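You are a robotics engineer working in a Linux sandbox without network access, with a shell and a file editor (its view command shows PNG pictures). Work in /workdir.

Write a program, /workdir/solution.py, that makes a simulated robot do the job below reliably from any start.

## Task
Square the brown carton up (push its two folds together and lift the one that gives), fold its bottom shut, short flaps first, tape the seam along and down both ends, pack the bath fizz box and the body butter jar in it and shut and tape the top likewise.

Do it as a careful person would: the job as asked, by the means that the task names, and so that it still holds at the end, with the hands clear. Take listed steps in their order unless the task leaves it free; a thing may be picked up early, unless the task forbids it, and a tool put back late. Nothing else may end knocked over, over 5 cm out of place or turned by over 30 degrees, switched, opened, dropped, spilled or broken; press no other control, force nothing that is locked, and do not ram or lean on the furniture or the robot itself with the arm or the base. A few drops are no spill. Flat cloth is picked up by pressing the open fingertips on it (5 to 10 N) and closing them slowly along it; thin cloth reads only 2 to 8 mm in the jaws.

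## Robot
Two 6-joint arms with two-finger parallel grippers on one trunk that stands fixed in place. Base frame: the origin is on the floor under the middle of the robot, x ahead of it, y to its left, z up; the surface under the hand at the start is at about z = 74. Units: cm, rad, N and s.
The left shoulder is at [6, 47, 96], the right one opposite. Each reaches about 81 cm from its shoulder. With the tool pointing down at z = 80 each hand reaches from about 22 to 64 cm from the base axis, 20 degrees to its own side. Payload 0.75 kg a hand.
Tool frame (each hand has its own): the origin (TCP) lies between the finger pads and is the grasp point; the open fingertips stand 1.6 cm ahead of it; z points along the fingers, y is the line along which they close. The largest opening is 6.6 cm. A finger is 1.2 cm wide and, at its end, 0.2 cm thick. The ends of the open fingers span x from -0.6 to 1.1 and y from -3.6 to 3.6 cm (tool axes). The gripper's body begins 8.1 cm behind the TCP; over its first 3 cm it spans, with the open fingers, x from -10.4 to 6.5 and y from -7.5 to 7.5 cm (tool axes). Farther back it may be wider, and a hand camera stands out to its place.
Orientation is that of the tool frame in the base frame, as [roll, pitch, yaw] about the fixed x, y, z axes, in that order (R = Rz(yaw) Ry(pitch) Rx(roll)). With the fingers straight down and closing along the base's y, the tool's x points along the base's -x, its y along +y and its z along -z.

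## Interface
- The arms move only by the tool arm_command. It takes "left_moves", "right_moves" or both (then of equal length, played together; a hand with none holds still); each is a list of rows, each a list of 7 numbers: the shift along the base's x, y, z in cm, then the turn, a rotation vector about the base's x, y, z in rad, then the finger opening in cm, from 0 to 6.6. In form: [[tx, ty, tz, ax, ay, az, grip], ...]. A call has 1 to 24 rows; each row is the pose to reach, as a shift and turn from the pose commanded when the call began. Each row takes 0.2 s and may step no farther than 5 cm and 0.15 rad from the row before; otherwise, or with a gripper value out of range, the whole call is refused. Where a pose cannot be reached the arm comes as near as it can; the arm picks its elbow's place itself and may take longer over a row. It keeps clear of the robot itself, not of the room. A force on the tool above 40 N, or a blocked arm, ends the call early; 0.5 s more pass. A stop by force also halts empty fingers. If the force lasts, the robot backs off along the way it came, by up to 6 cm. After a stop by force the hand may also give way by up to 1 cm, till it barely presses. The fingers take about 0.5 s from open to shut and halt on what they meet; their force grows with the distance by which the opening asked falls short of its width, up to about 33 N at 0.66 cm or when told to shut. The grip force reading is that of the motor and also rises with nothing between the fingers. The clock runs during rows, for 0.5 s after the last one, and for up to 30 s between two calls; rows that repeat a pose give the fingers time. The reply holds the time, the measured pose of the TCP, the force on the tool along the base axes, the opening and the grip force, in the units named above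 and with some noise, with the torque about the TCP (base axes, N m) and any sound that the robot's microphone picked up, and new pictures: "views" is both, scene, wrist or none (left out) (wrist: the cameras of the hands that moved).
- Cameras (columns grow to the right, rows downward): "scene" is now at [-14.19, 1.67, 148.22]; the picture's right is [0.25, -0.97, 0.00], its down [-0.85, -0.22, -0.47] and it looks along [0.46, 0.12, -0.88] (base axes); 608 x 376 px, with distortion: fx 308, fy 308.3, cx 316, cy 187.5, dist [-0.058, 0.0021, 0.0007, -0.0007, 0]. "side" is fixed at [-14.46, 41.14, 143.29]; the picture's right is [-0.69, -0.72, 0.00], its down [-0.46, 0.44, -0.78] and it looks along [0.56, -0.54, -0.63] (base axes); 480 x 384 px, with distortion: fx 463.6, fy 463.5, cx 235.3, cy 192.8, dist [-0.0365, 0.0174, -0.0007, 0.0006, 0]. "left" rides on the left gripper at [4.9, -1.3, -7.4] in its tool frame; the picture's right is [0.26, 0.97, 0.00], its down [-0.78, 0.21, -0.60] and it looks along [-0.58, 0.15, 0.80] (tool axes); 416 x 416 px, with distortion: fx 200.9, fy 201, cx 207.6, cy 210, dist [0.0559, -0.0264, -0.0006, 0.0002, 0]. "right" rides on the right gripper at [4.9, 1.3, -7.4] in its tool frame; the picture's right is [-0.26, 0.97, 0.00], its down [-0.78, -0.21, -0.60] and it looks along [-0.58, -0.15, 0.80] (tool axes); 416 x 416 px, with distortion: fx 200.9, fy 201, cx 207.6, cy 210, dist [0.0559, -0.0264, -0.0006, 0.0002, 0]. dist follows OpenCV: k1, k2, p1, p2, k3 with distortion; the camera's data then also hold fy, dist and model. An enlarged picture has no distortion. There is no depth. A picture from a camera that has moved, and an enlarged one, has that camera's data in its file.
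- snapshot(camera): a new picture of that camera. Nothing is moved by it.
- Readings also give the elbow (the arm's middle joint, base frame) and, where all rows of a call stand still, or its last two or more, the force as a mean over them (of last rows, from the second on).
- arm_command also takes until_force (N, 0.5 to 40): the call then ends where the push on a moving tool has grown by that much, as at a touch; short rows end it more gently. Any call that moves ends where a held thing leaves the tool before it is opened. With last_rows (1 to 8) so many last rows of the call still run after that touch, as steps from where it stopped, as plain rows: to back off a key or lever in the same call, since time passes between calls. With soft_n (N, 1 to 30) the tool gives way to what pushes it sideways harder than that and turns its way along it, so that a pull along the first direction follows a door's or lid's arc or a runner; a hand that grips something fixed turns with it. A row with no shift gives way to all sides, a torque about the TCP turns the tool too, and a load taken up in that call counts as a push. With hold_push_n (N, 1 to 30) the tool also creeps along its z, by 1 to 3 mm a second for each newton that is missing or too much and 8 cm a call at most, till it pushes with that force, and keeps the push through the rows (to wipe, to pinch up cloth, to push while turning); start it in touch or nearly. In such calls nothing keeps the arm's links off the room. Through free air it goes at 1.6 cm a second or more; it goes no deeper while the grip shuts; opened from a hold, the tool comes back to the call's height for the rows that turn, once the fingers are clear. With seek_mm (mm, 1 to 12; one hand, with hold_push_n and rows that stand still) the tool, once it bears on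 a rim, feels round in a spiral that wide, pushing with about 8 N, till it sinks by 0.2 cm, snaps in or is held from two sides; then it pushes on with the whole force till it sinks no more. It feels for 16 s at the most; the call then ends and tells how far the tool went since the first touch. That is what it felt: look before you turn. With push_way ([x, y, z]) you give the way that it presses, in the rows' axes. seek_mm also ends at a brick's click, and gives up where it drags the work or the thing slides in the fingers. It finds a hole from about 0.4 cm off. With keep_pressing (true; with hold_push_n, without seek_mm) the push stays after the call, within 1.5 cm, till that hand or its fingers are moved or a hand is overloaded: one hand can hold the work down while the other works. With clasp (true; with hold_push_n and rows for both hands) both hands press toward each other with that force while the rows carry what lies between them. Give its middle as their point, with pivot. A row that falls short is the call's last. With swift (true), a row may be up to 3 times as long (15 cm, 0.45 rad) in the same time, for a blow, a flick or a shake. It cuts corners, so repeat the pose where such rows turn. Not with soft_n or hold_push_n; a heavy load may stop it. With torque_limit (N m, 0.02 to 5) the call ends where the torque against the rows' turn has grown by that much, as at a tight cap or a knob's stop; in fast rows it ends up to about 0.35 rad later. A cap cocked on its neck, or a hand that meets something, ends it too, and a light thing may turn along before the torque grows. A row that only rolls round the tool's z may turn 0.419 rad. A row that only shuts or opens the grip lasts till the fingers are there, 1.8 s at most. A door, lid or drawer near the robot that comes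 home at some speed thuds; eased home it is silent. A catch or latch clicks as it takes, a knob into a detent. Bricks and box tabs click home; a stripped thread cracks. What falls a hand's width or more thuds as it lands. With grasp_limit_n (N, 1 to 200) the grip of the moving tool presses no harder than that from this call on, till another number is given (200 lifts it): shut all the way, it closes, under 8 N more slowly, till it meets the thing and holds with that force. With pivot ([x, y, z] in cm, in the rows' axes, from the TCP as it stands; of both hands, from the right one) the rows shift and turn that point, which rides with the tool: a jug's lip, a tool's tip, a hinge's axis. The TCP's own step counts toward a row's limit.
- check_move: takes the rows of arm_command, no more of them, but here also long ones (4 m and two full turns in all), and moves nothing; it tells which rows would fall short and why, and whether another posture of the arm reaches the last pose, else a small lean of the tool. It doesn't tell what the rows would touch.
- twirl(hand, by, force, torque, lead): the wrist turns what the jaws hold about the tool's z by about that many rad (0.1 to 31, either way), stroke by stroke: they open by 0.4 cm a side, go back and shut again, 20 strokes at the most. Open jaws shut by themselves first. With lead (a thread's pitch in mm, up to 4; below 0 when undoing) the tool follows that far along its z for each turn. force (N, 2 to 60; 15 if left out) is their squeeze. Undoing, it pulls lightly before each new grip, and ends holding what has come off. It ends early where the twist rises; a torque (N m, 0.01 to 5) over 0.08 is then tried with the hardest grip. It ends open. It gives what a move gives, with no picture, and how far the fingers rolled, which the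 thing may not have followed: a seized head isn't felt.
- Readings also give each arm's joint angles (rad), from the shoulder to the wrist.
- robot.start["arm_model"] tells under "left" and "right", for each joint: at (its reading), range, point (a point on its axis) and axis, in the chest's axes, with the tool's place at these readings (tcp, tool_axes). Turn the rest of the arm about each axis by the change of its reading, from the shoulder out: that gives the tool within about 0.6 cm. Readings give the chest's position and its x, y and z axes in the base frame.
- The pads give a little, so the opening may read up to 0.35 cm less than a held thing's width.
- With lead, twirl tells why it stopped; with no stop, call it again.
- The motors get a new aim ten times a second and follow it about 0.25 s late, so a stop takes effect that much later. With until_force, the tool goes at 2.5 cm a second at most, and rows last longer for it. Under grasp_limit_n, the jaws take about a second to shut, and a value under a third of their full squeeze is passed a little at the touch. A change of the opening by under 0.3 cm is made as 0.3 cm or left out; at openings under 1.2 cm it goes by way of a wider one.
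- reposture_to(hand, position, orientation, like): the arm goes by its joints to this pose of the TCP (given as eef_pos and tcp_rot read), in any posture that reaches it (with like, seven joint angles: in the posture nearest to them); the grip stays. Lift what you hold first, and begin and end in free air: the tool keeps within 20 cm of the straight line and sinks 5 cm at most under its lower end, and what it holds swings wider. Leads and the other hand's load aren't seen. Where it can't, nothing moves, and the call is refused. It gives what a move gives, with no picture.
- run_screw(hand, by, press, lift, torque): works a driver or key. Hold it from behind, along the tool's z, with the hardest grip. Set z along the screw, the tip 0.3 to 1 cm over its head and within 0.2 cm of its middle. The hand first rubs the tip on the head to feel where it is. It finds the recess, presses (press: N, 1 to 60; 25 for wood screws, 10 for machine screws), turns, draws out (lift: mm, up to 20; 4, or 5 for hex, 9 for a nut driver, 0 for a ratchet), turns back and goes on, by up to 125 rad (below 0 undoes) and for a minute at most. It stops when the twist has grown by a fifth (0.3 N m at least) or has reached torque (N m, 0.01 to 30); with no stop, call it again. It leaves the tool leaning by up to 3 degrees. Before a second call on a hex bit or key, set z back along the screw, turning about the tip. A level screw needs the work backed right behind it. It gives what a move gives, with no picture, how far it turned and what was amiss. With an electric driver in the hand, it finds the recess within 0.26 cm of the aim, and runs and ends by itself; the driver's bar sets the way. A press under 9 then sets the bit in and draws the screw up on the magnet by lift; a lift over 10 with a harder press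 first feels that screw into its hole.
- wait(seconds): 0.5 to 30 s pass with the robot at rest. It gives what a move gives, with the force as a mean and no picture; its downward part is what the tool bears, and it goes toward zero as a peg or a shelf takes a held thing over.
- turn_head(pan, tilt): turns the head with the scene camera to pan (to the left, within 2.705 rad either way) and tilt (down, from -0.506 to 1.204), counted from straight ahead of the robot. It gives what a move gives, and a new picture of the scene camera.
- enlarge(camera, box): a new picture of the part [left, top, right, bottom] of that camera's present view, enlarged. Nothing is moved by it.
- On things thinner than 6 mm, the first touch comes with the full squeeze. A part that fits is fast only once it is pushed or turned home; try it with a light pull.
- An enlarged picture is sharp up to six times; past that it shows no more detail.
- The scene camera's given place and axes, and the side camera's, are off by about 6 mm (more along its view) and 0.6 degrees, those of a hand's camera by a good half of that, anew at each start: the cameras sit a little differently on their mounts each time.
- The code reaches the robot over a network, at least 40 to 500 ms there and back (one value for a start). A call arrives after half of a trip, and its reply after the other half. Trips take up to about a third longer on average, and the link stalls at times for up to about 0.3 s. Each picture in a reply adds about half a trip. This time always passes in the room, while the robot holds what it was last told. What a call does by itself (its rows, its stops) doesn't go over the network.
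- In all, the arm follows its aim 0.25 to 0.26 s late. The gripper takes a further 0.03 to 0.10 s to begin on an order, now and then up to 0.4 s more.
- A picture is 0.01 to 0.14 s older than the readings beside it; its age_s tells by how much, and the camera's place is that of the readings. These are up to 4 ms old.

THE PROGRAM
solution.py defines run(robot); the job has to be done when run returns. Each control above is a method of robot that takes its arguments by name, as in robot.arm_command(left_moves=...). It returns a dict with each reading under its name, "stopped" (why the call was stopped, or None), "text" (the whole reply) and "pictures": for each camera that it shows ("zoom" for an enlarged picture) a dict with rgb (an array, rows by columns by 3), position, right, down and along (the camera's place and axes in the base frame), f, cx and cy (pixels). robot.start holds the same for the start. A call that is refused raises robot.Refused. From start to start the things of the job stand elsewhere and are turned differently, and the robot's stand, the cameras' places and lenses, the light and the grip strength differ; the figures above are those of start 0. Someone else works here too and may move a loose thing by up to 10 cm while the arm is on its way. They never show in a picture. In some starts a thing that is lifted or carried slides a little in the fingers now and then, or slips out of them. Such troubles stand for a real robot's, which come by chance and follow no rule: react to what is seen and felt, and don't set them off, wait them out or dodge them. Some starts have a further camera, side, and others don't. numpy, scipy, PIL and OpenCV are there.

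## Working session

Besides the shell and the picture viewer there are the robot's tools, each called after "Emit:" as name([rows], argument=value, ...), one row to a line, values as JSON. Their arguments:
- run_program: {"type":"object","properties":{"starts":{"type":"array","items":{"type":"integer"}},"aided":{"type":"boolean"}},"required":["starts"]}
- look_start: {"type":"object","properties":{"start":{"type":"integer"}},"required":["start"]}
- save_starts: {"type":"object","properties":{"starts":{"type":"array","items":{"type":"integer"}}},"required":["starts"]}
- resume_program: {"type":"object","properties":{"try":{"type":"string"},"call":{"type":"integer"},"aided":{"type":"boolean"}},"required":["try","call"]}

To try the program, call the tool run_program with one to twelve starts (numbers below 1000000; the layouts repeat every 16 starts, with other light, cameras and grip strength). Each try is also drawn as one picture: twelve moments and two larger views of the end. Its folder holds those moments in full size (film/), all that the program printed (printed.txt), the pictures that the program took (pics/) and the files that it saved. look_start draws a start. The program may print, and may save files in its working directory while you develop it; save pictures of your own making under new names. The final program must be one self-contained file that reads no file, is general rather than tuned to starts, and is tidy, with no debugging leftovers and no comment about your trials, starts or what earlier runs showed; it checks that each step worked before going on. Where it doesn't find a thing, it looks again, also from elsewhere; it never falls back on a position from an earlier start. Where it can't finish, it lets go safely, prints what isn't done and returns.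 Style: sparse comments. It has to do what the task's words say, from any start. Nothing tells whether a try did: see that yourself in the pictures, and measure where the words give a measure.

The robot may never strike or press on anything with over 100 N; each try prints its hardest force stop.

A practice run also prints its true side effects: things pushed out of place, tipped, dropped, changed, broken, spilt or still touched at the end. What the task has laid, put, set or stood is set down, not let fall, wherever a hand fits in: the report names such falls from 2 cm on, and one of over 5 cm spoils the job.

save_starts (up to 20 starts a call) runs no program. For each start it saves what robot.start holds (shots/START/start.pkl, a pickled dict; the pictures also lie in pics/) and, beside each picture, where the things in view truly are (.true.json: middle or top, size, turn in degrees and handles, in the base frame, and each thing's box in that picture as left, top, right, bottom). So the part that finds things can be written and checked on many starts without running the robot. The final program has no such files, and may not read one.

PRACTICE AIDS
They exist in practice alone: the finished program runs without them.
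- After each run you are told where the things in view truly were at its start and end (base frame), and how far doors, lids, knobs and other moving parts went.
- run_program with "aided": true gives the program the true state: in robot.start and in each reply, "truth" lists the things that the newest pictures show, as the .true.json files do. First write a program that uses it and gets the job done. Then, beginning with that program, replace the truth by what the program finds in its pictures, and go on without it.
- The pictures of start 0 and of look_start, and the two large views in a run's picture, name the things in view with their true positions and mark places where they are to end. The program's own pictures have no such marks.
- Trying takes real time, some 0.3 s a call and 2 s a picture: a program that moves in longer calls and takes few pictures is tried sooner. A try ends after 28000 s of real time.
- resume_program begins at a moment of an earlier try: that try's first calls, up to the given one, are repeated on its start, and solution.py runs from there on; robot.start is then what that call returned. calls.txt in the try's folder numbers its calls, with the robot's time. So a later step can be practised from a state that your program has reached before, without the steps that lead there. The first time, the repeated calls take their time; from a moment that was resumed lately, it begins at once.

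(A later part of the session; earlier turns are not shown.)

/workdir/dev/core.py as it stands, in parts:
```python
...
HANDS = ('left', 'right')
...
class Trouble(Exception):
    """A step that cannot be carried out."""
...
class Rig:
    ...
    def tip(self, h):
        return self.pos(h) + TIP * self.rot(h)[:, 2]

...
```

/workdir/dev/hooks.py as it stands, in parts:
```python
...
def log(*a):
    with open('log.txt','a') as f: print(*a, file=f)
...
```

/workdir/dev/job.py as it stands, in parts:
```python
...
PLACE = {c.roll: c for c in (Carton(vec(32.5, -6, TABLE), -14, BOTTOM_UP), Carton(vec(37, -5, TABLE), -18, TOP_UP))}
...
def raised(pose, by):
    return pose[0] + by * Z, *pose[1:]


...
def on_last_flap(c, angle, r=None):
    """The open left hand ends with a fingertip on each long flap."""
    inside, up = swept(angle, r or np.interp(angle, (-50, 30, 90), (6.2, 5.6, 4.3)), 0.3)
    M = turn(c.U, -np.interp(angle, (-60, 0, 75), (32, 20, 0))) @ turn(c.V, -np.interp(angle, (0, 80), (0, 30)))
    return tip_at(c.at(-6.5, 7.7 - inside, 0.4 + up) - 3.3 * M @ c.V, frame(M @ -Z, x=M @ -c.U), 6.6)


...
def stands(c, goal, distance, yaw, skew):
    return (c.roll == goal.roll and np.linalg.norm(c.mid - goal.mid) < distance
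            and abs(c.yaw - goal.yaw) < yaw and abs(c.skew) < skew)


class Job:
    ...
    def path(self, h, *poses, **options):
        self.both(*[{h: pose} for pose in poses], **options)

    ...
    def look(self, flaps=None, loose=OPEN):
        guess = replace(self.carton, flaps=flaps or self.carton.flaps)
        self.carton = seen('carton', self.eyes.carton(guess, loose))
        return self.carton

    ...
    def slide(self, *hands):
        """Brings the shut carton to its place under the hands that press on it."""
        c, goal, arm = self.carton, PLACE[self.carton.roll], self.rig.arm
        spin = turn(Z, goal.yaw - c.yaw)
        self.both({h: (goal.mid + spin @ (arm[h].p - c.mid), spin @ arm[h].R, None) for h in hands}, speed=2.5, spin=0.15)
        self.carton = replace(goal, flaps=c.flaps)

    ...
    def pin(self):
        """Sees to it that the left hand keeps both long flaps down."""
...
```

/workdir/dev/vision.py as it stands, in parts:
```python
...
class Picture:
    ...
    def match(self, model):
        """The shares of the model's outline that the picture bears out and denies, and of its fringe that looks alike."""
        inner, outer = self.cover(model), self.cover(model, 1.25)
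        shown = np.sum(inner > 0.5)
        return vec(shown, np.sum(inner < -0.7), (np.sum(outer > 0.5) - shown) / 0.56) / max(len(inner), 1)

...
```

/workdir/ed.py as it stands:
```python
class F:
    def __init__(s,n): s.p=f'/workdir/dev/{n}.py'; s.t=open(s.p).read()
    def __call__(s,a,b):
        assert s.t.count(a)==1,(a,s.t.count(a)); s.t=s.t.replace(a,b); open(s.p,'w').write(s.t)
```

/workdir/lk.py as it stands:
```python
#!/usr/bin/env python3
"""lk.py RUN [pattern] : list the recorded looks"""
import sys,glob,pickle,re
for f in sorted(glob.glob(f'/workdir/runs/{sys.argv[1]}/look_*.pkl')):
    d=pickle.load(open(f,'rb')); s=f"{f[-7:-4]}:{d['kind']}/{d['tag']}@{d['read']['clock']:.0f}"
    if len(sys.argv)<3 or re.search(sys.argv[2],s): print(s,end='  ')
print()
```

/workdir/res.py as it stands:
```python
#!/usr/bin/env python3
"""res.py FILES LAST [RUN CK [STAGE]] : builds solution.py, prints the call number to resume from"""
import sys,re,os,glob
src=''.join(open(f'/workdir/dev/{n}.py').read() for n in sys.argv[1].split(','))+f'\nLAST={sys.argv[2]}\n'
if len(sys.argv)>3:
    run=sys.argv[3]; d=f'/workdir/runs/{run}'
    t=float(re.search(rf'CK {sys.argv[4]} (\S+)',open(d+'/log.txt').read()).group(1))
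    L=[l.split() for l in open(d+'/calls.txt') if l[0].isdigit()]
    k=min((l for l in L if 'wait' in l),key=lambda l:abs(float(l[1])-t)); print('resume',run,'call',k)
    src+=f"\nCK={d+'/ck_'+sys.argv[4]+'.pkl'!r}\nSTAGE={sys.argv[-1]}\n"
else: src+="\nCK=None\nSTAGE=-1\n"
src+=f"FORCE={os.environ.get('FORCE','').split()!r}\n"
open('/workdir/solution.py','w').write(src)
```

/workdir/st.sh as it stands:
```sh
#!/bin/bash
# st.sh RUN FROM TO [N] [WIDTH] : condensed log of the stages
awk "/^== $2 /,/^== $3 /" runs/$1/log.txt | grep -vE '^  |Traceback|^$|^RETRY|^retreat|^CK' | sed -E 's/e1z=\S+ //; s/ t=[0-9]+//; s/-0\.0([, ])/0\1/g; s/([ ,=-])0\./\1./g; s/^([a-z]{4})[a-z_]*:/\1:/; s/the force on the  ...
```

```bash
cd /workdir && ./st.sh 079_start40 10 12 200 170 | tail -24; ./lk.py 079_start40 'left_flap|pin'; python3 - <<'E'
import cv2,numpy as np
ims=[cv2.imread(f'runs/079_start42/img_{n:03d}.png') for n in (5,6,7)]
print([i.shape for i in ims])
h=500
cv2.imwrite('/tmp/a.png',np.hstack([cv2.resize(i,(int(i.shape[1]*h/i.shape[0]),h)) for i in ims[:2]]))
E
```

```text
fold:10 c=36.7,-4.8 y-18 th=88 F[-50 -43 87 99] | l 1.9,3.3,-.7 e=-.1,-.6,.9 F=8,-16,-1 
fold:11 c=36.5,-4.5 y-19 th=88 F[-50 28 88 98] | r 8.5,-4.5,4.9 e=.5,-.1,.9 F=-10,-14,8 o=.9/6 
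SEE carton fold_right_flap:13 37,-5,-19,0,-52,33,90,100 err .1,-.2,.1,-2.0 F-2,5,2,2
fold:14 c=36.3,-4.3 y-20 th=88 F[-50 30 88 98] | l 2.3,3.4,-.9 e=.1,-.4,.8 F=6,-12,0 | r 8.4,-4.3,4.8 e=.6,0,.9 F=18,10,5 o=1.1/5 
fold:16 c=36.6,-3.9 y-16 th=88 F[-50 76 89 97] | r 7.4,-1.6,2.7 e=.1,.5,.8 F=5,3,10 
SEE carton fold_right_flap:17 37,-4,-16,0,-55,77,90,90 err .2,-.2,.1,-2.0 F-5,1,1,-7
fold:18 c=36.7,-3.5 y-14 th=88 F[-50 90 90 97] | r 7.4,-2.1,.9 e=0,.3,.4 F=-13,-9,6 
SEE carton fold_right_flap:19 37,-4,-14,0,-57,90,90,90 err .2,-.2,.1,-2.0 F-7,0,0,-7
fold:5 c=36.7,-3.5 y-14 th=88 F[-50 90 90 90] | l .2,5.1,10.5 e=0,-.1,.1 F=0,0,-7 
== 11 fold_left_flap
fold:1 c=36.7,-3.5 y-14 th=88 F[-50 90 90 90] | l -6.3,13.7,13.0 e=0,.0,.4 F=10,-11,-1 
SEE carton fold_left_flap:2 37,-4,-14,0,-53,91,90,90 err .0,-.2,.2,-2.0 F-2,1,0,0
fold:3 c=36.7,-3.5 y-14 th=88 F[-50 90 90 90] | l -6.5,14.0,4.4 e=0,.1,.0 F=1,-2,5 
fold:4 c=36.5,-4.6 y-8 th=88 F[71 90 90 90] | l -6.2,1.3,1.6 e=.1,-.4,.9 F=2,-6,11 
fold:5 c=36.5,-4.6 y-8 th=88 F[80 90 90 90] | l -6.2,1.2,1.0 e=.1,-.5,1.3 F=0,-3,15 
SEE carton fold_left_flap:6 37,-5,-8,0,91,88,90,90 err .1,-.2,-.1,-2.0 F11,-2,0,0
fold:11 c=36.5,-4.6 y-8 th=88 F[81 90 - 90] | r 7.7,-1.7,.9 e=.5,.3,.8 F=0,-0,12 
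slid:4 c=36.5,-4.7 y-8 th=88 F[80 90 - 90] | l -5.9,1.9,1.2 e=-.5,-.8,1.4 F=-0,-15,5 | r 7.1,-2.7,1.1 e=-.1,.7,1.0 F=11,10,-0 
SEE carton fold_left_flap:15 37,-5,-8,0,91,88,90,90 err .2,-.2,.2,-2.0 F12,-2,nan,0
slid:4 c=36.5,-4.6 y-8 th=88 F[75 90 90 90] | l -4.8,2.6,1.4 e=-.4,-.9,1.7 F=-0,-13,5 | r 6.9,-3.9,1.3 e=.0,.7,1.2 F=11,9,-0 
SEE carton fold_left_flap:15 37,-5,-8,0,91,88,90,90 err .2,-.2,-.1,-2.0 F17,-2,0,0
fold:16 c=36.5,-4.6 y-8 th=88 F[74 90 90 90] | r 7.5,-6.9,13.5 e=.0,.0,.2 F=2,3,-6 
fold:17 c=36.5,-4.6 y-8 th=88 F[74 90 90 90] | r -5.2,-25.2,23.3 e=-.2,-.3,.2 F=11,6,4 
== 12 tape
045:carton/fold_left_flap:2@398  046:carton/fold_left_flap:6@409  047:carton/fold_left_flap:15@414  050:carton/pin:2@459  051:carton/pin:10@459  094:carton/fold_left_flap:2@849  095:carton/fold_left_flap:6@860  096:carton/fold_left_flap:15@864  097:carton/fold_left_flap:15@869  100:carton/pin:2@915  101:carton/pin:10@915  103:carton/pin:2@919  104:carton/pin:10@919  107:carton/pin:2@954  108:carton/pin:10@954  114:carton/pin:4@1047  115:carton/pin:10@1056  117:carton/pin:2@1059  118:carton/pin:10@1064  120:carton/pin:2@1067  121:carton/pin:10@1070  124:carton/pin:4@1129  125:carton/pin:10@1141  127:carton/pin:2@1145  128:carton/pin:4@1155  129:carton/pin:10@1163  
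[(376, 608, 3), (378, 608, 3), (376, 608, 3)]
```

View /tmp/a.png

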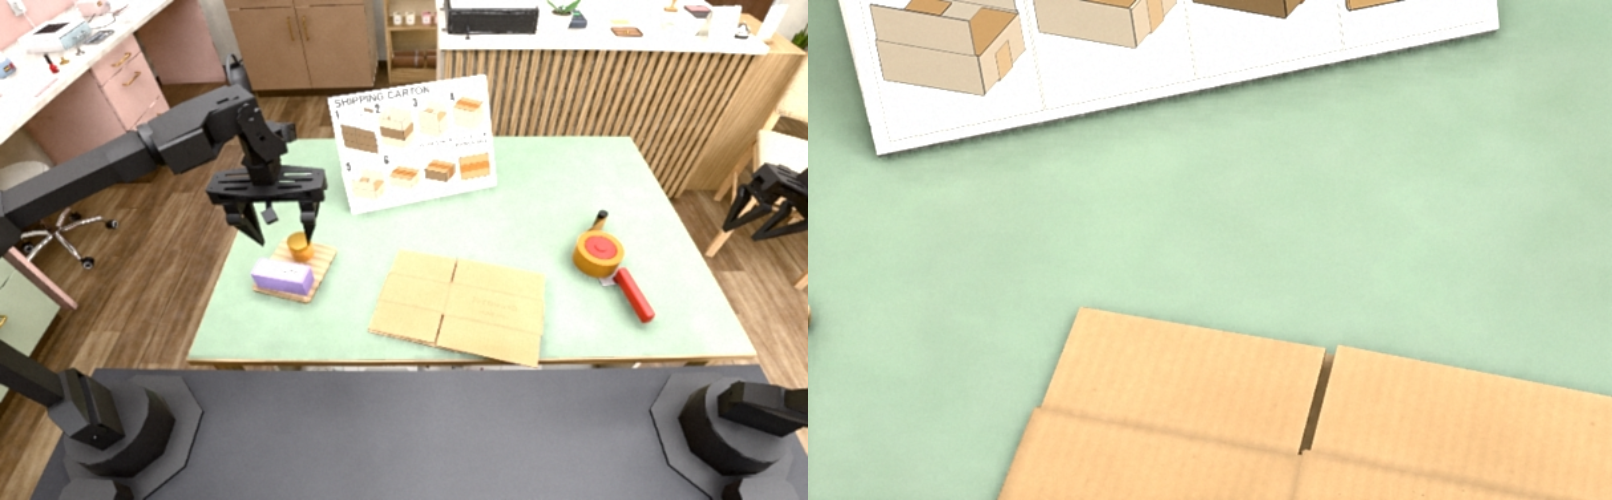

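```bash
cd /workdir && cat > lf.py <<'E'
#!/usr/bin/env python3
import sys,glob,re
for d in sorted(sum([glob.glob(f'runs/{p}*') for p in sys.argv[1:]],[])):
    try: L=open(d+'/log.txt').read().split('\n')
    except: continue
    on=False;s=''
    for l in L:
        if l.startswith('== ') and 'fold_left_flap' in l: on=True; s=f'{d[5:8]}_{d[14:]} {l.split()[1]:>2}'; n=0
        m=re.match(r'(\w+):(\d+) .*c=(\S+),(\S+),\S+ y(\S+) .*F\[(\S+) (\S+) .*?\| (.) (\S+) ',l)
        if on and m:
            n+=1
            if m[1]=='tape': print(s+f' => {m[6]}/{m[7]} at {m[3]},{m[4]},{m[5]}'); on=False
            elif n==1: s+=f' {m[3]},{m[4]},{m[5]}'
            elif m[8]=='l' and n>3: p=m[9].split(','); s+=f' | {m[1][:4]} y{m[4]} w{m[5]} v{p[1]} {m[6]}'
E
chmod +x lf.py; ./lf.py 074 075 079
```

```text
074_31  4 32.9,-3.2,-13 | fold y-4.1 w-7 v0.9 90 => 90/88 at 33.0,-4.2,-7
074_31 11 36.4,-1.2,-5 | fold y-1.0 w-4 v-0.4 90 => 90/86 at 36.4,-1.1,-4
074_32  4 33.2,-4.7,-10 | fold y-4.7 w-10 v-0.5 90 => 90/89 at 33.2,-5.0,-10
074_32 11 37.3,-4.2,-9 | fold y-4.1 w-9 v-0.6 90 => 90/90 at 37.4,-4.2,-9
075_23  4 33.8,-1.5,-7 | fold y-1.5 w-6 v-0.0 90 | fold y-5.1 w-8 v-0.3 90 => 90/88 at 33.4,-5.1,-8
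075_23 11 37.5,-3.8,-13 | fold y-3.9 w-13 v-0.5 90 | fold y-4.1 w-15 v-0.6 90 => 88/88 at 37.4,-4.2,-15
075_31  4 32.8,-3.8,-10 | fold y-4.0 w-8 v0.0 90 | fold y-5.7 w-10 v-0.0 90 => 90/86 at 32.9,-5.7,-10
075_31 11 36.5,-2.9,-8 | fold y-2.9 w-8 v-0.5 90 | fold y-4.8 w-16 v-0.5 90 => 90/85 at 37.1,-4.8,-16
075_33  4 34.1,-3.6,-11 | fold y-3.8 w-11 v-0.2 88 | bear y-3.8 w-11 v-0.2 89 | fold y-5.8 w-14 v-0.2 89 => 89/90 at 33.1,-5.9,-14
075_33 11 38.4,-4.3,-10 | fold y-4.4 w-10 v-0.3 88 | bear y-4.4 w-10 v-0.3 88 | fold y-4.7 w-13 v-0.3 88 => 86/86 at 37.8,-4.7,-13
075_34  4 33.6,-0.7,20 | fold y-0.5 w20 v-0.1 88 | bear y-0.5 w20 v-0.1 90 | fold y-5.5 w-7 v-0.1 87 => 87/89 at 32.7,-5.4,-6
075_34 11 37.7,-1.7,-1 | fold y-1.7 w-1 v-0.2 88 | bear y-1.7 w-1 v-0.2 88 | fold y-4.7 w-15 v-0.3 88 => 87/89 at 37.7,-4.7,-15
079_35  4 32.1,-1.6,-6 | fold y-1.6 w-6 v-0.5 90 | slid y-5.6 w-9 v-0.5 90 => 90/79 at 32.5,-5.6,-9
079_35 11 37.8,-4.4,-9 | fold y-4.4 w-8 v-0.6 90 | slid y-4.5 w-9 v-0.5 90 | slid y-4.5 w-9 v0.0 90 | slid y-4.1 w-7 v0.4 88 | pin y-4.1 w-7 v-0.1 52 | pin y-4.1 w-7 v-0.2 52 | pin y-4.1 w-7 v-0.8 90 | slid y-4.1 w-7 v-0.7 90 | pin y-4.0 w-7 v0.5 52 | pin y-4.0 w-7 v-0.2 52 | pin y-4.0 w-7 v-0.2 90 => 90/84 at 37.9,-4.0,-7
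079_36  4 32.9,-1.7,-2 | fold y-2.4 w3 v1.1 90 | slid y-4.8 w-2 v1.1 90 | slid y-5.0 w-5 v0.9 89 | slid y-4.8 w-4 v0.8 89 | pin y-4.8 w-5 v-0.0 50 | pin y-4.8 w-5 v-0.0 50 | pin y-4.6 w-5 v-0.5 90 => 90/81 at 33.2,-4.6,-5
079_37  4 33.0,-1.9,-8 | fold y-2.7 w-2 v1.1 90 | slid y-5.2 w-6 v1.0 90 | slid y-5.2 w-8 v1.0 87 => 86/85 at 33.2,-4.7,-7
079_37 11 36.9,-2.8,-12 | fold y-2.8 w-11 v-0.1 90 | slid y-4.2 w-15 v-0.4 90 => 90/82 at 37.1,-4.2,-15
079_39  4 33.4,-2.2,-15 | fold y-2.3 w-15 v-0.8 90 | slid y-5.3 w-15 v-0.9 90 => 90/88 at 32.7,-5.3,-15
079_39 11 37.0,-2.5,-4 | fold y-2.5 w-4 v-0.7 90 | slid y-4.5 w-15 v-0.8 90 => 89/88 at 36.8,-4.4,-15
079_40  4 33.8,-2.6,-23 | fold y-3.4 w-20 v0.3 82 | slid y-5.6 w-18 v0.1 82 => 83/90 at 32.8,-5.6,-18
079_40 11 36.7,-3.5,-14 | fold y-4.6 w-8 v1.2 80 | slid y-4.7 w-8 v1.9 80 | slid y-4.6 w-8 v2.6 75 | slid y-4.5 w-15 v2.5 72 => 72/89 at 37.3,-4.5,-15
079_41  4 32.6,-3.9,-14 | fold y-4.9 w-6 v1.4 90 | slid y-5.4 w-9 v1.5 90 | slid y-6.0 w-12 v1.5 89 => 86/86 at 32.5,-5.9,-12
079_41 11 36.8,-3.7,-13 | fold y-3.7 w-13 v-0.3 90 | slid y-4.5 w-16 v-0.3 90 => 90/84 at 37.0,-4.6,-16
079_42  4 32.7,-3.7,-10 | fold y-4.5 w-4 v1.0 88 | slid y-5.1 w-6 v0.9 87 | slid y-5.4 w-7 v1.0 86 => 84/86 at 33.0,-5.3,-8
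```

```bash
cd /workdir && python3 - <<'E'
from ed import F; rep=F('job')
rep("""        self.path('left', raised(on_last_flap(c, 90), -1), speed=3)
        c = self.look((88, 88, 90, 90), (15, 4, 0, 0))
        if c.flaps[0] < 45:
            raise Trouble('the left flap is not down')
""","""        c = self.look((85, 88, 90, 90), (15, 4, 0, 0))
        if c.flaps[0] < 45:
            raise Trouble('the left flap is not down')
        self.path('left', on_last_flap(c, 90), raised(on_last_flap(c, 90), -1), speed=3)
""")
rep("""        for _ in range(2):
            if not stands(c, PLACE[c.roll], 1.3, 5, 90):
                self.slide(*HANDS)
                c = self.look()
""","""        if not stands(self.look(), PLACE[c.roll], 1.8, 6, 90):
            self.slide(*HANDS)
            c = self.look()
""")
rep("""        if not self.pinned or min(self.look(loose=(6, 6, 0, 0)).flaps[:2]) < 65:
""","""        c = self.pinned and self.look(loose=(6, 6, 0, 0))
        if not c or min(c.flaps[:2]) < 65 or abs((self.rig.tip('left') - c.mid) @ c.V) > 1.5:
""")
rep("""        for tries_left in (2, 1, 0):
            c = self.pin()
            goal = PLACE[c.roll]
            if c.mid[0] > goal.mid[0] - 1.4 and (stands(c, goal, 3, 9, 90) or not tries_left):
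                return c
            self.slide('left')
            self.pinned = abs(self.look().yaw - goal.yaw) < 8
""","""        for tried in range(4):
            c = self.pin()
            goal = PLACE[c.roll]
            if c.mid[0] > goal.mid[0] - 1.4 and (stands(c, goal, 3, 12, 90) or tried > 1):
                return c
            self.slide('left')
            self.pinned = abs(self.look().yaw - goal.yaw) < 8
""")
rep=F('vision')
rep("""            return shown > limits[0] and denied < limits[1] and fringe < 0.35
""","""            return shown > limits[0] and denied < limits[1] and fringe < 0.35 and 20 < found[0] < 63
""")
E
./st.sh 079_start40 2 3 60 150 | grep -A14 "^sque" | head -40; ./st.sh 079_start36 3 4 200 150 | grep -B3 -A3 "held thing"
```

```text
sque:3 c=37.6,-8.6,84.9 y10 | l 34.2,-.1,88.8 e=.1,.1,-.3 F=-6,8,5 | r 36.9,-16.3,89.1 e=.0,.2,-.1 F=-6,-3,3 
sque:3 c=37.6,-8.8,84.9 y11 | l 34.2,-.3,88.9 e=.1,.0,-.2 F=-6,8,6 | r 37.0,-16.0,89.2 e=.1,.3,.0 F=-4,-2,3 
sque:3 c=37.7,-8.9,84.9 y11 | l 34.3,-.5,88.9 e=.1,.1,-.2 F=-8,12,6 | r 37.2,-16.0,89.2 e=.3,.0,.0 F=-4,-5,4 
sque:3 c=37.9,-9.0,84.9 y12 | l 34.2,-.7,88.9 e=.1,.1,-.3 F=-8,14,7 | r 37.4,-16.1,89.2 e=.6,-.2,.0 F=-3,-8,4 
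sque:3 c=38.0,-9.0,84.9 y14 | l 34.2,-.9,88.9 e=.0,.1,-.2 F=-10,17,8 | r 37.7,-16.1,89.2 e=.9,-.4,.1 F=-4,-10,4 
sque:3 c=38.1,-9.1,84.9 y14 | l 34.2,-1.0,88.9 e=-.1,.1,-.3 F=-12,20,9 | r 37.8,-16.1,89.3 e=1.1,-.6,.1 F=-2,-12,5 
roll:32 c=37.9,-9.1,87.6 y15 th=93 pitch=2 | l 33.8,-1.0,91.3 e=-.4,.1,-.9 F=2,3,-11 | r 37.6,-16.1,92.1 e=.8,-.6,-.1 F=14,-7,-9 
roll:36 c=37.3,-8.5,92.1 y-2 th=109 pitch=-29 | l 36.0,.3,96.5 e=.0,.4,-.5 F=-6,12,-8 | r 37.8,-15.5,97.3 e=1.3,-1.0,.2 F=15,-10,-8 
roll:36 c=36.5,-7.9,92.1 y-14 th=116 F[1 0 0 1] pitch=-57 | l -.5,9.2,6.3 e=.6,.9,-.5 F=-13,22,6 | r 3.2,-6.8,7.1 e=1.7,-1.1,.2 F=7,-17,4 
roll:36 c=33.9,-6.7,87.1 y-20 th=116 F[1 0 0 1] pitch=-72 | l 2.2,9.0,-.9 e=.6,.9,-.3 F=-10,20,8 | r 4.8,-7.0,-.3 e=1.0,-.8,.3 F=6,-13,7 
roll:39 c=33.5,-6.5,87.0 y-20 th=117 F[1 0 0 1] pitch=-77 | l 2.8,8.7,-1.3 e=.6,.8,-.1 F=-7,14,8 | r 4.9,-7.0,-1.0 e=.8,-.6,.2 F=-5,-12,9 
SEE carton roll_over:43 33,-5,-67,-23,0,0,0,0 err -.7,1.2,-47.0,-5.5 F-1,-0,0,-1
roll:50 c=32.2,-7.2 y-9 th=100 F[1 0 0 1] | l 5.2,11.7,-1.4 e=-.1,.0,-.2 F=10,-7,-9 | r 3.4,-9.9,-1.4 e=0,.1,-.1 F=6,4,-11 
roll:51 c=32.2,-7.2 y-9 th=100 F[1 0 0 1] | l 5.6,15.6,14.1 e=0,-.1,.0 F=-1,-0,-6 | r 3.1,-14.1,13.9 e=.0,-.1,-.2 F=-0,-0,-9 
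roll:52 c=32.3,-7.2 y-9 th=100 F[1 0 0 1] | l 19.8,17.6,19.4 e=0,-.1,0 F=1,2,-5 | r 19.0,-18.6,14.8 e=0,0,.0 F=2,-3,-7 
roll:52 c=32.2,-7.2 y-9 th=100 F[1 0 0 1] | l -8.8,26.0,16.2 e=-.3,-.1,.6 F=1,0,-6 | r -.7,-21.6,15.9 e=.1,.1,.3 F=1,0,-7 
SEE carton stand_up:10 32,-8,-9,11,0,0,0,0 err .1,-.3,.1,1.7 F-1,-0,0,-1
SEE stance stand_up:10 32,-8,-9,11,0,0,0,0 err .1,-.3,.1,1.7 F-1,-0,0,-1
Trouble: the carton does not stand square in its place
SEE carton stand_up:7 32,-8,-9,11,0,0,0,0 err .1,-.3,.1,1.8 F-1,-0,0,-1
--
sque:3 c=31.9,-7.9 y-13 th=100 F[1 0 0 1] | l 4.3,9.2,-1.9 e=.3,.1,0 F=-8,10,6 | r 5.3,-7.5,-2.0 e=.1,.0,-.1 F=-8,-6,7 
sque:3 c=32.1,-7.8 y-13 th=101 F[1 0 0 1] | l 4.1,9.1,-1.9 e=.3,.3,0 F=-10,14,7 | r 5.5,-7.4,-2.0 e=.3,-.2,-.1 F=-8,-12,8 
sque:3 c=32.2,-7.8 y-13 th=101 F[1 0 0 1] | l 4.1,9.1,-1.9 e=.5,.5,0 F=-12,18,8 | r 5.5,-7.4,-2.1 e=.4,-.4,-.2 F=-9,-15,8 
roll:32 c=32.0,-7.9,88.5 y-13 th=100 F[1 0 0 1] pitch=-88 | l 4.1,9.1,.3 e=.3,.5,-.7 F=10,0,-10 | r 5.3,-7.4,.7 e=.1,-.3,-.3 F=6,-5,-12 
roll:36 c=32.3,-7.3,88.7 y-15 th=101 F[1 0 0 1] | l 4.0,9.1,.8 e=.4,.6,-.3 F=-10,13,4 | r 5.4,-7.4,.8 e=.4,-.3,-.2 F=8,-7,-11 
roll:36 c=32.4,-6.8,88.7 y-16 th=100 F[1 0 0 1] pitch=-88 | l 4.0,9.1,.7 e=.4,.6,-.4 F=-11,14,5 | r 5.3,-7.5,.8 e=.3,-.4,-.2 F=8,-6,-11 
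roll:36 c=32.5,-6.2,87.0 y-18 th=99 F[1 0 0 1] | l 4.1,9.2,-.9 e=.6,.7,-.3 F=-9,14,5 | r 5.2,-7.6,-.8 e=.3,-.4,-.2 F=-6,-12,9 
roll:39 c=32.5,-6.1,86.4 y-18 th=99 F[1 0 0 1] | l 4.1,9.2,-1.5 e=.7,.7,-.3 F=-9,15,5 | r 5.2,-7.6,-1.3 e=.3,-.3,-.1 F=-6,-12,9 
roll:39 c=32.6,-6.1,86.0 y-18 th=99 F[1 0 0 1] | l 4.1,9.2,-1.8 e=.8,.7,-.2 F=-9,14,6 | r 5.2,-7.6,-1.7 e=.3,-.3,-.1 F=-7,-12,8 
roll:39 c=32.6,-6.1 y-18 th=99 F[1 0 0 1] | l 4.2,9.2,-1.9 e=.8,.8,.1 F=-10,16,8 | r 5.2,-7.7,-2.0 e=.3,-.3,0 F=-9,-13,10 
SEE carton roll_over:43 33,-6,-18,10,0,0,0,0 err .1,-.2,-.4,1.5 F-1,-0,0,-1
roll:48 c=32.3,-5.8 y-13 th=87 F[1 0 0 1] | l 5.9,9.3,-1.9 e=1.0,.7,.0 F=-6,13,7 | r 3.6,-7.6,-2.1 e=.2,-.1,-.1 F=-8,-10,9 
SEE carton roll_over:43 32,-6,-13,-4,0,0,0,0 err .1,-.3,.0,.9 F-1,-0,0,-1
roll:48 c=32.4,-5.7 y-14 F[1 0 0 1] | l 5.3,9.3,-1.9 e=1.0,.7,.1 F=-8,14,8 | r 4.2,-7.7,-2.1 e=.2,-.2,-.1 F=-10,-13,11 
SEE carton roll_over:43 33,-6,-15,2,0,0,0,0 err .1,-.4,-.6,.5 F-1,-0,0,-1
roll:50 c=32.3,-5.7 y-14 F[1 0 0 1] | l 4.2,11.4,-2.2 e=-.2,.1,-.2 F=10,-8,-10 | r 4.3,-10.4,-2.2 e=.1,.0,-.2 F=7,4,-12 
roll:51 c=32.3,-5.7 y-14 F[1 0 0 1] | l 4.0,15.4,13.8 e=0,.0,-.3 F=-1,0,-7 | r 4.4,-14.4,13.9 e=-.1,0,-.2 F=-2,0,-9 
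fold:7 c=33.1,-5.4 y-15 th=87 F[-50 -46 87 101] | r 7.1,-11.7,4.9 e=.1,.1,.1 F=-7,-6,1 
fold:8 c=33.1,-5.4 y-15 th=87 F[-50 -46 87 101] | r 7.0,-11.7,4.8 e=.1,.2,.0 F=1,1,4 o=3.2/0 
fold:10 c=33.1,-5.0 y-17 F[-47 -43 84 99] | l 1.6,2.9,-.7 e=0,-.4,.9 F=6,-16,2 
fold:11 c=33.3,-4.4,85.8 y-16 F[-47 15 83 97] | r 7.8,-6.0,4.1 e=.1,0,.0 F=2,2,2 o=.4/4  STOP row 12 (right hand): the held thing left the tool; the c
Stopped: stopped in row 12 (right hand): the held thing left the tool; the commanded pose is now the measured one
SEE carton splay:2 33,-4,-12,0,-56,-2,82,52 err -.2,-.5,2.5,-2.2 F-9,2,30,-8
spla:12 c=32.8,-3.1,85.8 y-15 th=92 F[-47 -4 52 60] | l -.2,6.6,6.5 e=.1,-.1,-.1 F=-11,10,-3 | r .2,-5.6,13.4 e=.1,.1,0 F=-6,-9,-4 
SEE carton splay:13 33,-3,-12,0,-56,-2,82,52 err -.2,-.4,3.1,-2.2 F-9,2,30,-8
```

```bash
cd /workdir && ./res.py core,things,stub,job,hooks 99; for j in 0,0,0 2,2,7; do JIT=$j python3 dev/mock.py 0 2>&1 | tail -4; done; ./res.py core,things,vision,job,hooks 4 079_start36 2; ./res.py core,things,vision,job,hooks 4 079_start38 2
```

```text
done
calls 419 clock 774
left qmin [ 0.44 -0.09  0.7  -2.36 -1.41 -1.36] qmax [1.38 1.04 2.21 1.09 1.6  2.99]
right qmin [-0.39 -0.41  1.   -2.83 -1.66 -2.79] qmax [2.   0.86 2.65 1.99 1.66 3.  ]
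done
calls 419 clock 775
left qmin [ 0.46 -0.09  0.7  -2.36 -1.45 -1.36] qmax [1.38 1.04 2.32 1.17 1.6  2.99]
right qmin [-0.39 -0.41  1.   -2.83 -1.66 -2.79] qmax [2.   0.86 2.76 1.94 1.66 3.  ]
resume 079_start36 call ['169', '250.7', 's', 'wait']
resume 079_start38 call ['105', '162.9', 's', 'wait']
```

Emit:
resume_program(try="079_start38", call=105, aided=true)

```text
start 38: the program ran to its end; ended at 254 s after 57 calls; force stops 0; side effects: order carton back bottom is still touched; order carton front bottom is still touched; picture: runs/080_start38/film.png
truly, at the start (base frame, cm): brown carton middle [36.5, -12.6, 74.2], turned -96.0 degrees; bath fizz box middle [35.8, 11.2, 77.4], turned -168.0 degrees; brown carton inside top [32.8, -12.2, 81.8], turned -96.0 degrees; body butter jar middle [34.3, 20.2, 77.6], turned -171.0 degrees; order board middle [35.0, 15.9, 74.4], turned -171.0 degrees; brown carton left bottom flap middle [29.1, -8.8, 74.8], turned to 0.0 degrees (shut 90.0, open 0.0); brown carton front bottom flap middle [28.4, -11.7, 74.2], turned to 0.0 degrees (shut 90.0, open 0.0); brown carton left wall middle [36.8, -9.6, 74.8], turned to 2.0 degrees (shut 90.0, open 0.0); brown carton back bottom flap middle [26.7, -26.6, 75.1], turned to 0.0 degrees (shut 90.0, open 0.0); brown carton left top flap middle [44.5, -10.5, 74.8], turned to 0.0 degrees (shut 90.0, open 0.0); brown carton back wall middle [34.8, -27.5, 75.1], turned to 178.0 degrees (shut 90.0, open 0.0); brown carton front top flap middle [44.6, -13.5, 74.2], turned to 0.0 degrees (shut 90.0, open 0.0); brown carton back top flap middle [42.9, -28.4, 75.1], turned to 0.0 degrees (shut 90.0, open 0.0)
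truly, at the end (base frame, cm): brown carton middle [33.6, 1.9, 85.9], turned 173.0 degrees; bath fizz box middle [35.8, 11.2, 77.4], turned -168.0 degrees; brown carton inside top [32.6, -5.7, 89.6], turned 173.0 degrees; body butter jar middle [34.3, 20.2, 77.6], turned -171.0 degrees; brown carton right wall middle [22.0, -4.4, 85.9], turned to 89.5 degrees (shut 90.0, open 0.0); brown carton back bottom flap middle [32.1, -9.6, 90.7], turned to 83.3 degrees (shut 90.0, open 0.0); brown carton front bottom flap middle [33.1, -1.9, 90.3], turned to 88.1 degrees (shut 90.0, open 0.0); brown carton back wall middle [31.6, -13.3, 85.9], turned to 90.5 degrees (shut 90.0, open 0.0); brown carton right top flap middle [22.0, -4.4, 78.2], turned to 0.1 degrees (shut 90.0, open 0.0); brown carton left bottom flap middle [39.4, -6.5, 89.9], turned to 89.6 degrees (shut 90.0, open 0.0); brown carton back top flap middle [31.6, -13.3, 77.8], turned to 1.1 degrees (shut 90.0, open 0.0); brown carton front top flap middle [33.6, 1.9, 77.8], turned to 0.5 degrees (shut 90.0, open 0.0); brown carton left wall middle [43.2, -7.0, 85.9], turned to 89.5 degrees (shut 90.0, open 0.0); brown carton left top flap middle [43.2, -7.0, 78.2], turned to 0.0 degrees (shut 90.0, open 0.0); order board middle [35.0, 15.9, 74.4], turned -171.0 degrees; red tape gun middle [41.0, -58.0, 76.9], turned 10.0 degrees
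truly, parts that move: brown carton left bottom flap turns from 90 (shut) to 0 (open) degrees: 0 at the start, 0 to 101.8 on the way, 89.6 at the end; brown carton front bottom flap turns from 90 (shut) to 0 (open) degrees: 0 at the start, -103.6 to 90.3 on the way, 88.1 at the end; brown carton left wall turns from 90 (shut) to 0 (open) degrees: 2 at the start, 2 to 135 on the way, 89.5 at the end; brown carton back bottom flap turns from 90 (shut) to 0 (open) degrees: 0 at the start, -97.8 to 90.5 on the way, 83.3 at the end; brown carton left top flap turns from 90 (shut) to 0 (open) degrees: 0 at the start, 0 to 0 on the way, 0 at the end; brown carton back wall turns from 90 (shut) to 0 (open) degrees: 178 at the start, 45 to 178 on the way, 90.5 at the end; brown carton front top flap turns from 90 (shut) to 0 (open) degrees: 0 at the start, 0 to 6.7 on the way, 0.5 at the end; brown carton back top flap turns from 90 (shut) to 0 (open) degrees: 0 at the start, -1.7 to 1.3 on the way, 1.1 at the end
done
```

```bash
cd /workdir && ./st.sh 080_start38 3 5 100 150 | grep -v "^spla\|^shov\|^SEE" | tail -38
```

```text
== 3 fold_three_flaps
fold:3 c=32.1,-6.2 y-12 F[-52 -48 0 0] | l -10.1,3.0,14.3 e=-.1,0,-.1 F=-2,12,-4 | r 13.1,-4.1,10.8 e=0,.1,-.1 F=-12,-8,-4 
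fold:5 c=32.1,-6.2 y-12 F[-52 -48 0 0] | l -10.3,-.4,1.5 e=-.2,.0,-.2 F=1,-3,4 | r 13.2,-.7,5.6 e=.0,.1,-.2 F=-14,-10,-3 
fold:6 c=32.1,-6.2 y-12 F[-52 -48 0 0] | l -10.1,-.4,1.6 e=0,.0,-.1 F=-3,12,-3 | r 13.2,-.6,5.8 e=.0,.1,.0 F=16,10,2 
fold:7 c=32.1,-6.2 y-12 F[-52 -48 0 0] | l -8.1,-.7,1.3 e=-.1,-.2,-.1 F=-4,14,-1 
fold:8 c=31.2,-6.5 y-9 th=92 F[-52 -48 101 0] | r 9.6,.0,-.9 e=.2,.3,.6 F=9,6,8 
fold:9 c=31.1,-6.5 y-9 th=92 F[-52 -48 102 0] | l -8.0,.7,7.3 e=-.1,.0,.0 F=-0,0,-7 
fold:10 c=32.3,-6.0 y-13 th=92 F[-52 -48 100 86] | l -2.2,1.6,2.0 e=-.3,-.4,.3 F=1,-10,8 
fold:12 c=32.3,-6.0 y-13 th=92 F[-52 -48 100 102] | l .7,2.2,-.4 e=-.1,-.2,.2 F=-6,12,3 
fold:14 c=32.3,-6.0 y-13 th=92 F[-52 -48 100 105] | l 1.7,2.2,-1.5 e=-.1,-.2,.1 F=-7,13,3 
fold:15 c=32.2,-6.1 y-13 th=92 F[-52 -48 90 105] | r 11.7,-7.6,9.2 e=0,-.1,.3 F=14,8,1 
fold:16 c=32.2,-6.1 y-13 th=92 F[-52 -48 90 105] | r 7.5,-16.7,11.7 e=-.1,0,.8 F=11,4,4 
fold:4 c=32.2,-6.1 y-13 th=92 F[-52 -48 90 105] | r 7.4,-16.8,11.3 e=-.2,-.1,.8 F=10,2,1 
fold:5 c=32.2,-6.1 y-13 th=92 F[-52 -48 90 105] | r 7.5,-15.2,7.1 e=0,-.1,0 F=2,-1,4 
fold:6 c=32.2,-6.1 y-13 th=92 F[-52 -48 90 105] | r 7.4,-15.0,7.0 e=-.1,.2,-.1 F=-9,-5,-1 
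fold:7 c=32.2,-6.1 y-13 th=92 F[-52 -48 90 105] | r 7.4,-11.9,4.3 e=-.1,.1,.1 F=-9,-5,0 
fold:8 c=32.2,-6.1 y-13 th=92 F[-52 -48 90 105] | r 7.6,-11.9,4.3 e=.1,.1,.1 F=-0,-1,1 o=3.2/0 
fold:10 c=32.2,-6.1 y-14 th=92 F[-52 -50 88 102] | l 2.2,3.6,-1.4 e=-.2,-.4,.9 F=6,-16,2 
fold:11 c=32.2,-6.1 y-14 th=92 F[-52 -50 94 105] | l 2.3,4.1,-2.0 e=.0,.0,.3 F=1,-5,8 
fold:12 c=32.2,-5.8 y-13 th=92 F[-52 38 96 106] | r 7.8,-4.4,5.0 e=.3,-.3,.4 F=-10,-15,2 o=1.2/6 
fold:15 c=32.3,-5.6 y-13 F[-52 39 95 106] | l 2.5,4.1,-2.1 e=.4,.3,.2 F=8,-14,2 | r 7.7,-4.2,5.0 e=.3,-.3,.9 F=9,9,7 o=1.4/4 
fold:16 c=32.5,-5.0 y-10 F[-52 42 93 104] | r 7.4,-2.9,4.5 e=.2,-.3,.4 F=10,11,4 
fold:17 c=32.5,-5.1 y-10 F[-52 83 93 104] | r 7.3,-1.6,2.6 e=.2,.4,.7 F=6,3,10 
fold:22 c=32.5,-5.0 y-10 F[-52 90 92 104] | r 7.4,-1.5,1.5 e=-.1,.4,1.0 F=-12,-10,9 
fold:5 c=32.4,-4.9 y-10 F[-51 90 90 90] | l .4,5.4,10.3 e=.2,.1,-.1 F=-1,0,-7 
== 4 fold_left_flap
fold:1 c=32.5,-4.9 y-10 F[-51 90 90 90] | l -6.3,13.8,12.9 e=.0,.2,.3 F=9,-10,2 
fold:3 c=32.5,-4.9 y-10 F[-51 90 90 90] | l -6.2,14.1,4.3 e=.3,.0,0 F=1,-1,4 
fold:4 c=32.6,-5.5 y-7 F[86 90 90 90] | l -6.1,.8,1.1 e=.3,0,.4 F=4,-6,9 
fold:8 c=32.6,-5.5 y-7 F[90 90 90 90] | l -6.1,.1,.7 e=.3,.1,1.0 F=0,-1,18 
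bear:3 c=32.6,-5.6 y-7 F[90 90 90 90] | l -6.1,.2,.6 e=.3,.0,1.3 F=-0,-5,20 
fold:11 c=32.6,-5.6 y-7 F[90 90 90 90] | r 7.7,-1.3,1.5 e=.4,.2,1.4 F=1,-2,21 
slid:4 c=32.6,-5.7 y-7 F[90 90 90 90] | l -6.5,.2,.8 e=-.2,-.5,1.4 F=2,-19,6 | r 7.2,-2.1,1.5 e=.2,.4,1.3 F=12,9,5 
fold:15 c=32.6,-5.7 y-7 F[88 83 90 -] | r 7.1,-7.0,13.6 e=0,0,.3 F=-1,-0,-8 
fold:16 c=32.6,-5.7 y-7 F[88 83 90 -] | r -1.8,-23.3,16.2 e=-.1,.0,.5 F=8,5,4 
```

```bash
cd /workdir && ls && ls runs | tail -15 && cat fin.sh && cat res.py && wc -l dev/*.py
```

```text
__pycache__
dev
ed.py
fin.sh
gm.py
last.sh
lf.py
lg.sh
lk.py
mont.py
mv.py
pics
res.py
rf.py
ro.py
runs
shots
solution.py
st.sh
start0
stops.py
tl.sh
tp.py
tw.py
075_start31
075_start33
075_start34
076_start18
077_start18
078_start18
079_start35
079_start36
079_start37
079_start38
079_start39
079_start40
079_start41
079_start42
080_start38
#!/bin/bash
cd /workdir; cat dev/core.py dev/things.py dev/vision.py dev/job.py > solution.py; python3 -c "import ast;ast.parse(open('solution.py').read())"; wc -l solution.py
#!/usr/bin/env python3
"""res.py FILES LAST [RUN CK [STAGE]] : builds solution.py, prints the call number to resume from"""
import sys,re,os,glob
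src=''.join(open(f'/workdir/dev/{n}.py').read() for n in sys.argv[1].split(','))+f'\nLAST={sys.argv[2]}\n'
if len(sys.argv)>3:
    run=sys.argv[3]; d=f'/workdir/runs/{run}'
    t=float(re.search(rf'CK {sys.argv[4]} (\S+)',open(d+'/log.txt').read()).group(1))
    L=[l.split() for l in open(d+'/calls.txt') if l[0].isdigit()]
    k=min((l for l in L if 'wait' in l),key=lambda l:abs(float(l[1])-t)); print('resume',run,'call',k)
    src+=f"\nCK={d+'/ck_'+sys.argv[4]+'.pkl'!r}\nSTAGE={sys.argv[-1]}\n"
else: src+="\nCK=None\nSTAGE=-1\n"
src+=f"FORCE={os.environ.get('FORCE','').split()!r}\n"
open('/workdir/solution.py','w').write(src)
    25 dev/an.py
    15 dev/clr.py
    19 dev/col.py
    19 dev/cont.py
   337 dev/core.py
   236 dev/core_old.py
   115 dev/dbg.py
    21 dev/e1.py
    88 dev/e10.py
    87 dev/e11.py
    42 dev/e12.py
    45 dev/e13.py
    64 dev/e14.py
    60 dev/e15.py
    61 dev/e16.py
    62 dev/e17.py
    83 dev/e18.py
    26 dev/e19.py
    31 dev/e2.py
    33 dev/e20.py
    17 dev/e3.py
    32 dev/e4.py
    53 dev/e5.py
    23 dev/e6.py
    19 dev/e7.py
    48 dev/e8.py
    85 dev/e9.py
    25 dev/fric.py
    15 dev/hg.py
   172 dev/hooks.py
    16 dev/jam.py
   847 dev/job.py
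   725 dev/job_067.py
   764 dev/job_068.py
   764 dev/job_069.py
   819 dev/job_070.py
   829 dev/job_075.py
   843 dev/job_078.py
   575 dev/job_old.py
    24 dev/kin.py
    26 dev/lay.py
    99 dev/lib0.py
    45 dev/mock.py
    14 dev/off.py
    24 dev/poses.py
    13 dev/qmap.py
    18 dev/reach.py
    26 dev/reach2.py
     6 dev/rect.py
    21 dev/stiff.py
    27 dev/stub.py
     6 dev/t1.py
    20 dev/t2.py
    31 dev/t3.py
    28 dev/t4.py
    14 dev/t5.py
    47 dev/t6.py
    15 dev/t7.py
    59 dev/things.py
    14 dev/tips.py
    26 dev/tov.py
    10 dev/tq.py
   379 dev/vision.py
    58 dev/vision0.py
   360 dev/vision_067.py
    19 dev/x.py
    30 dev/x1.py
  9599 total
```

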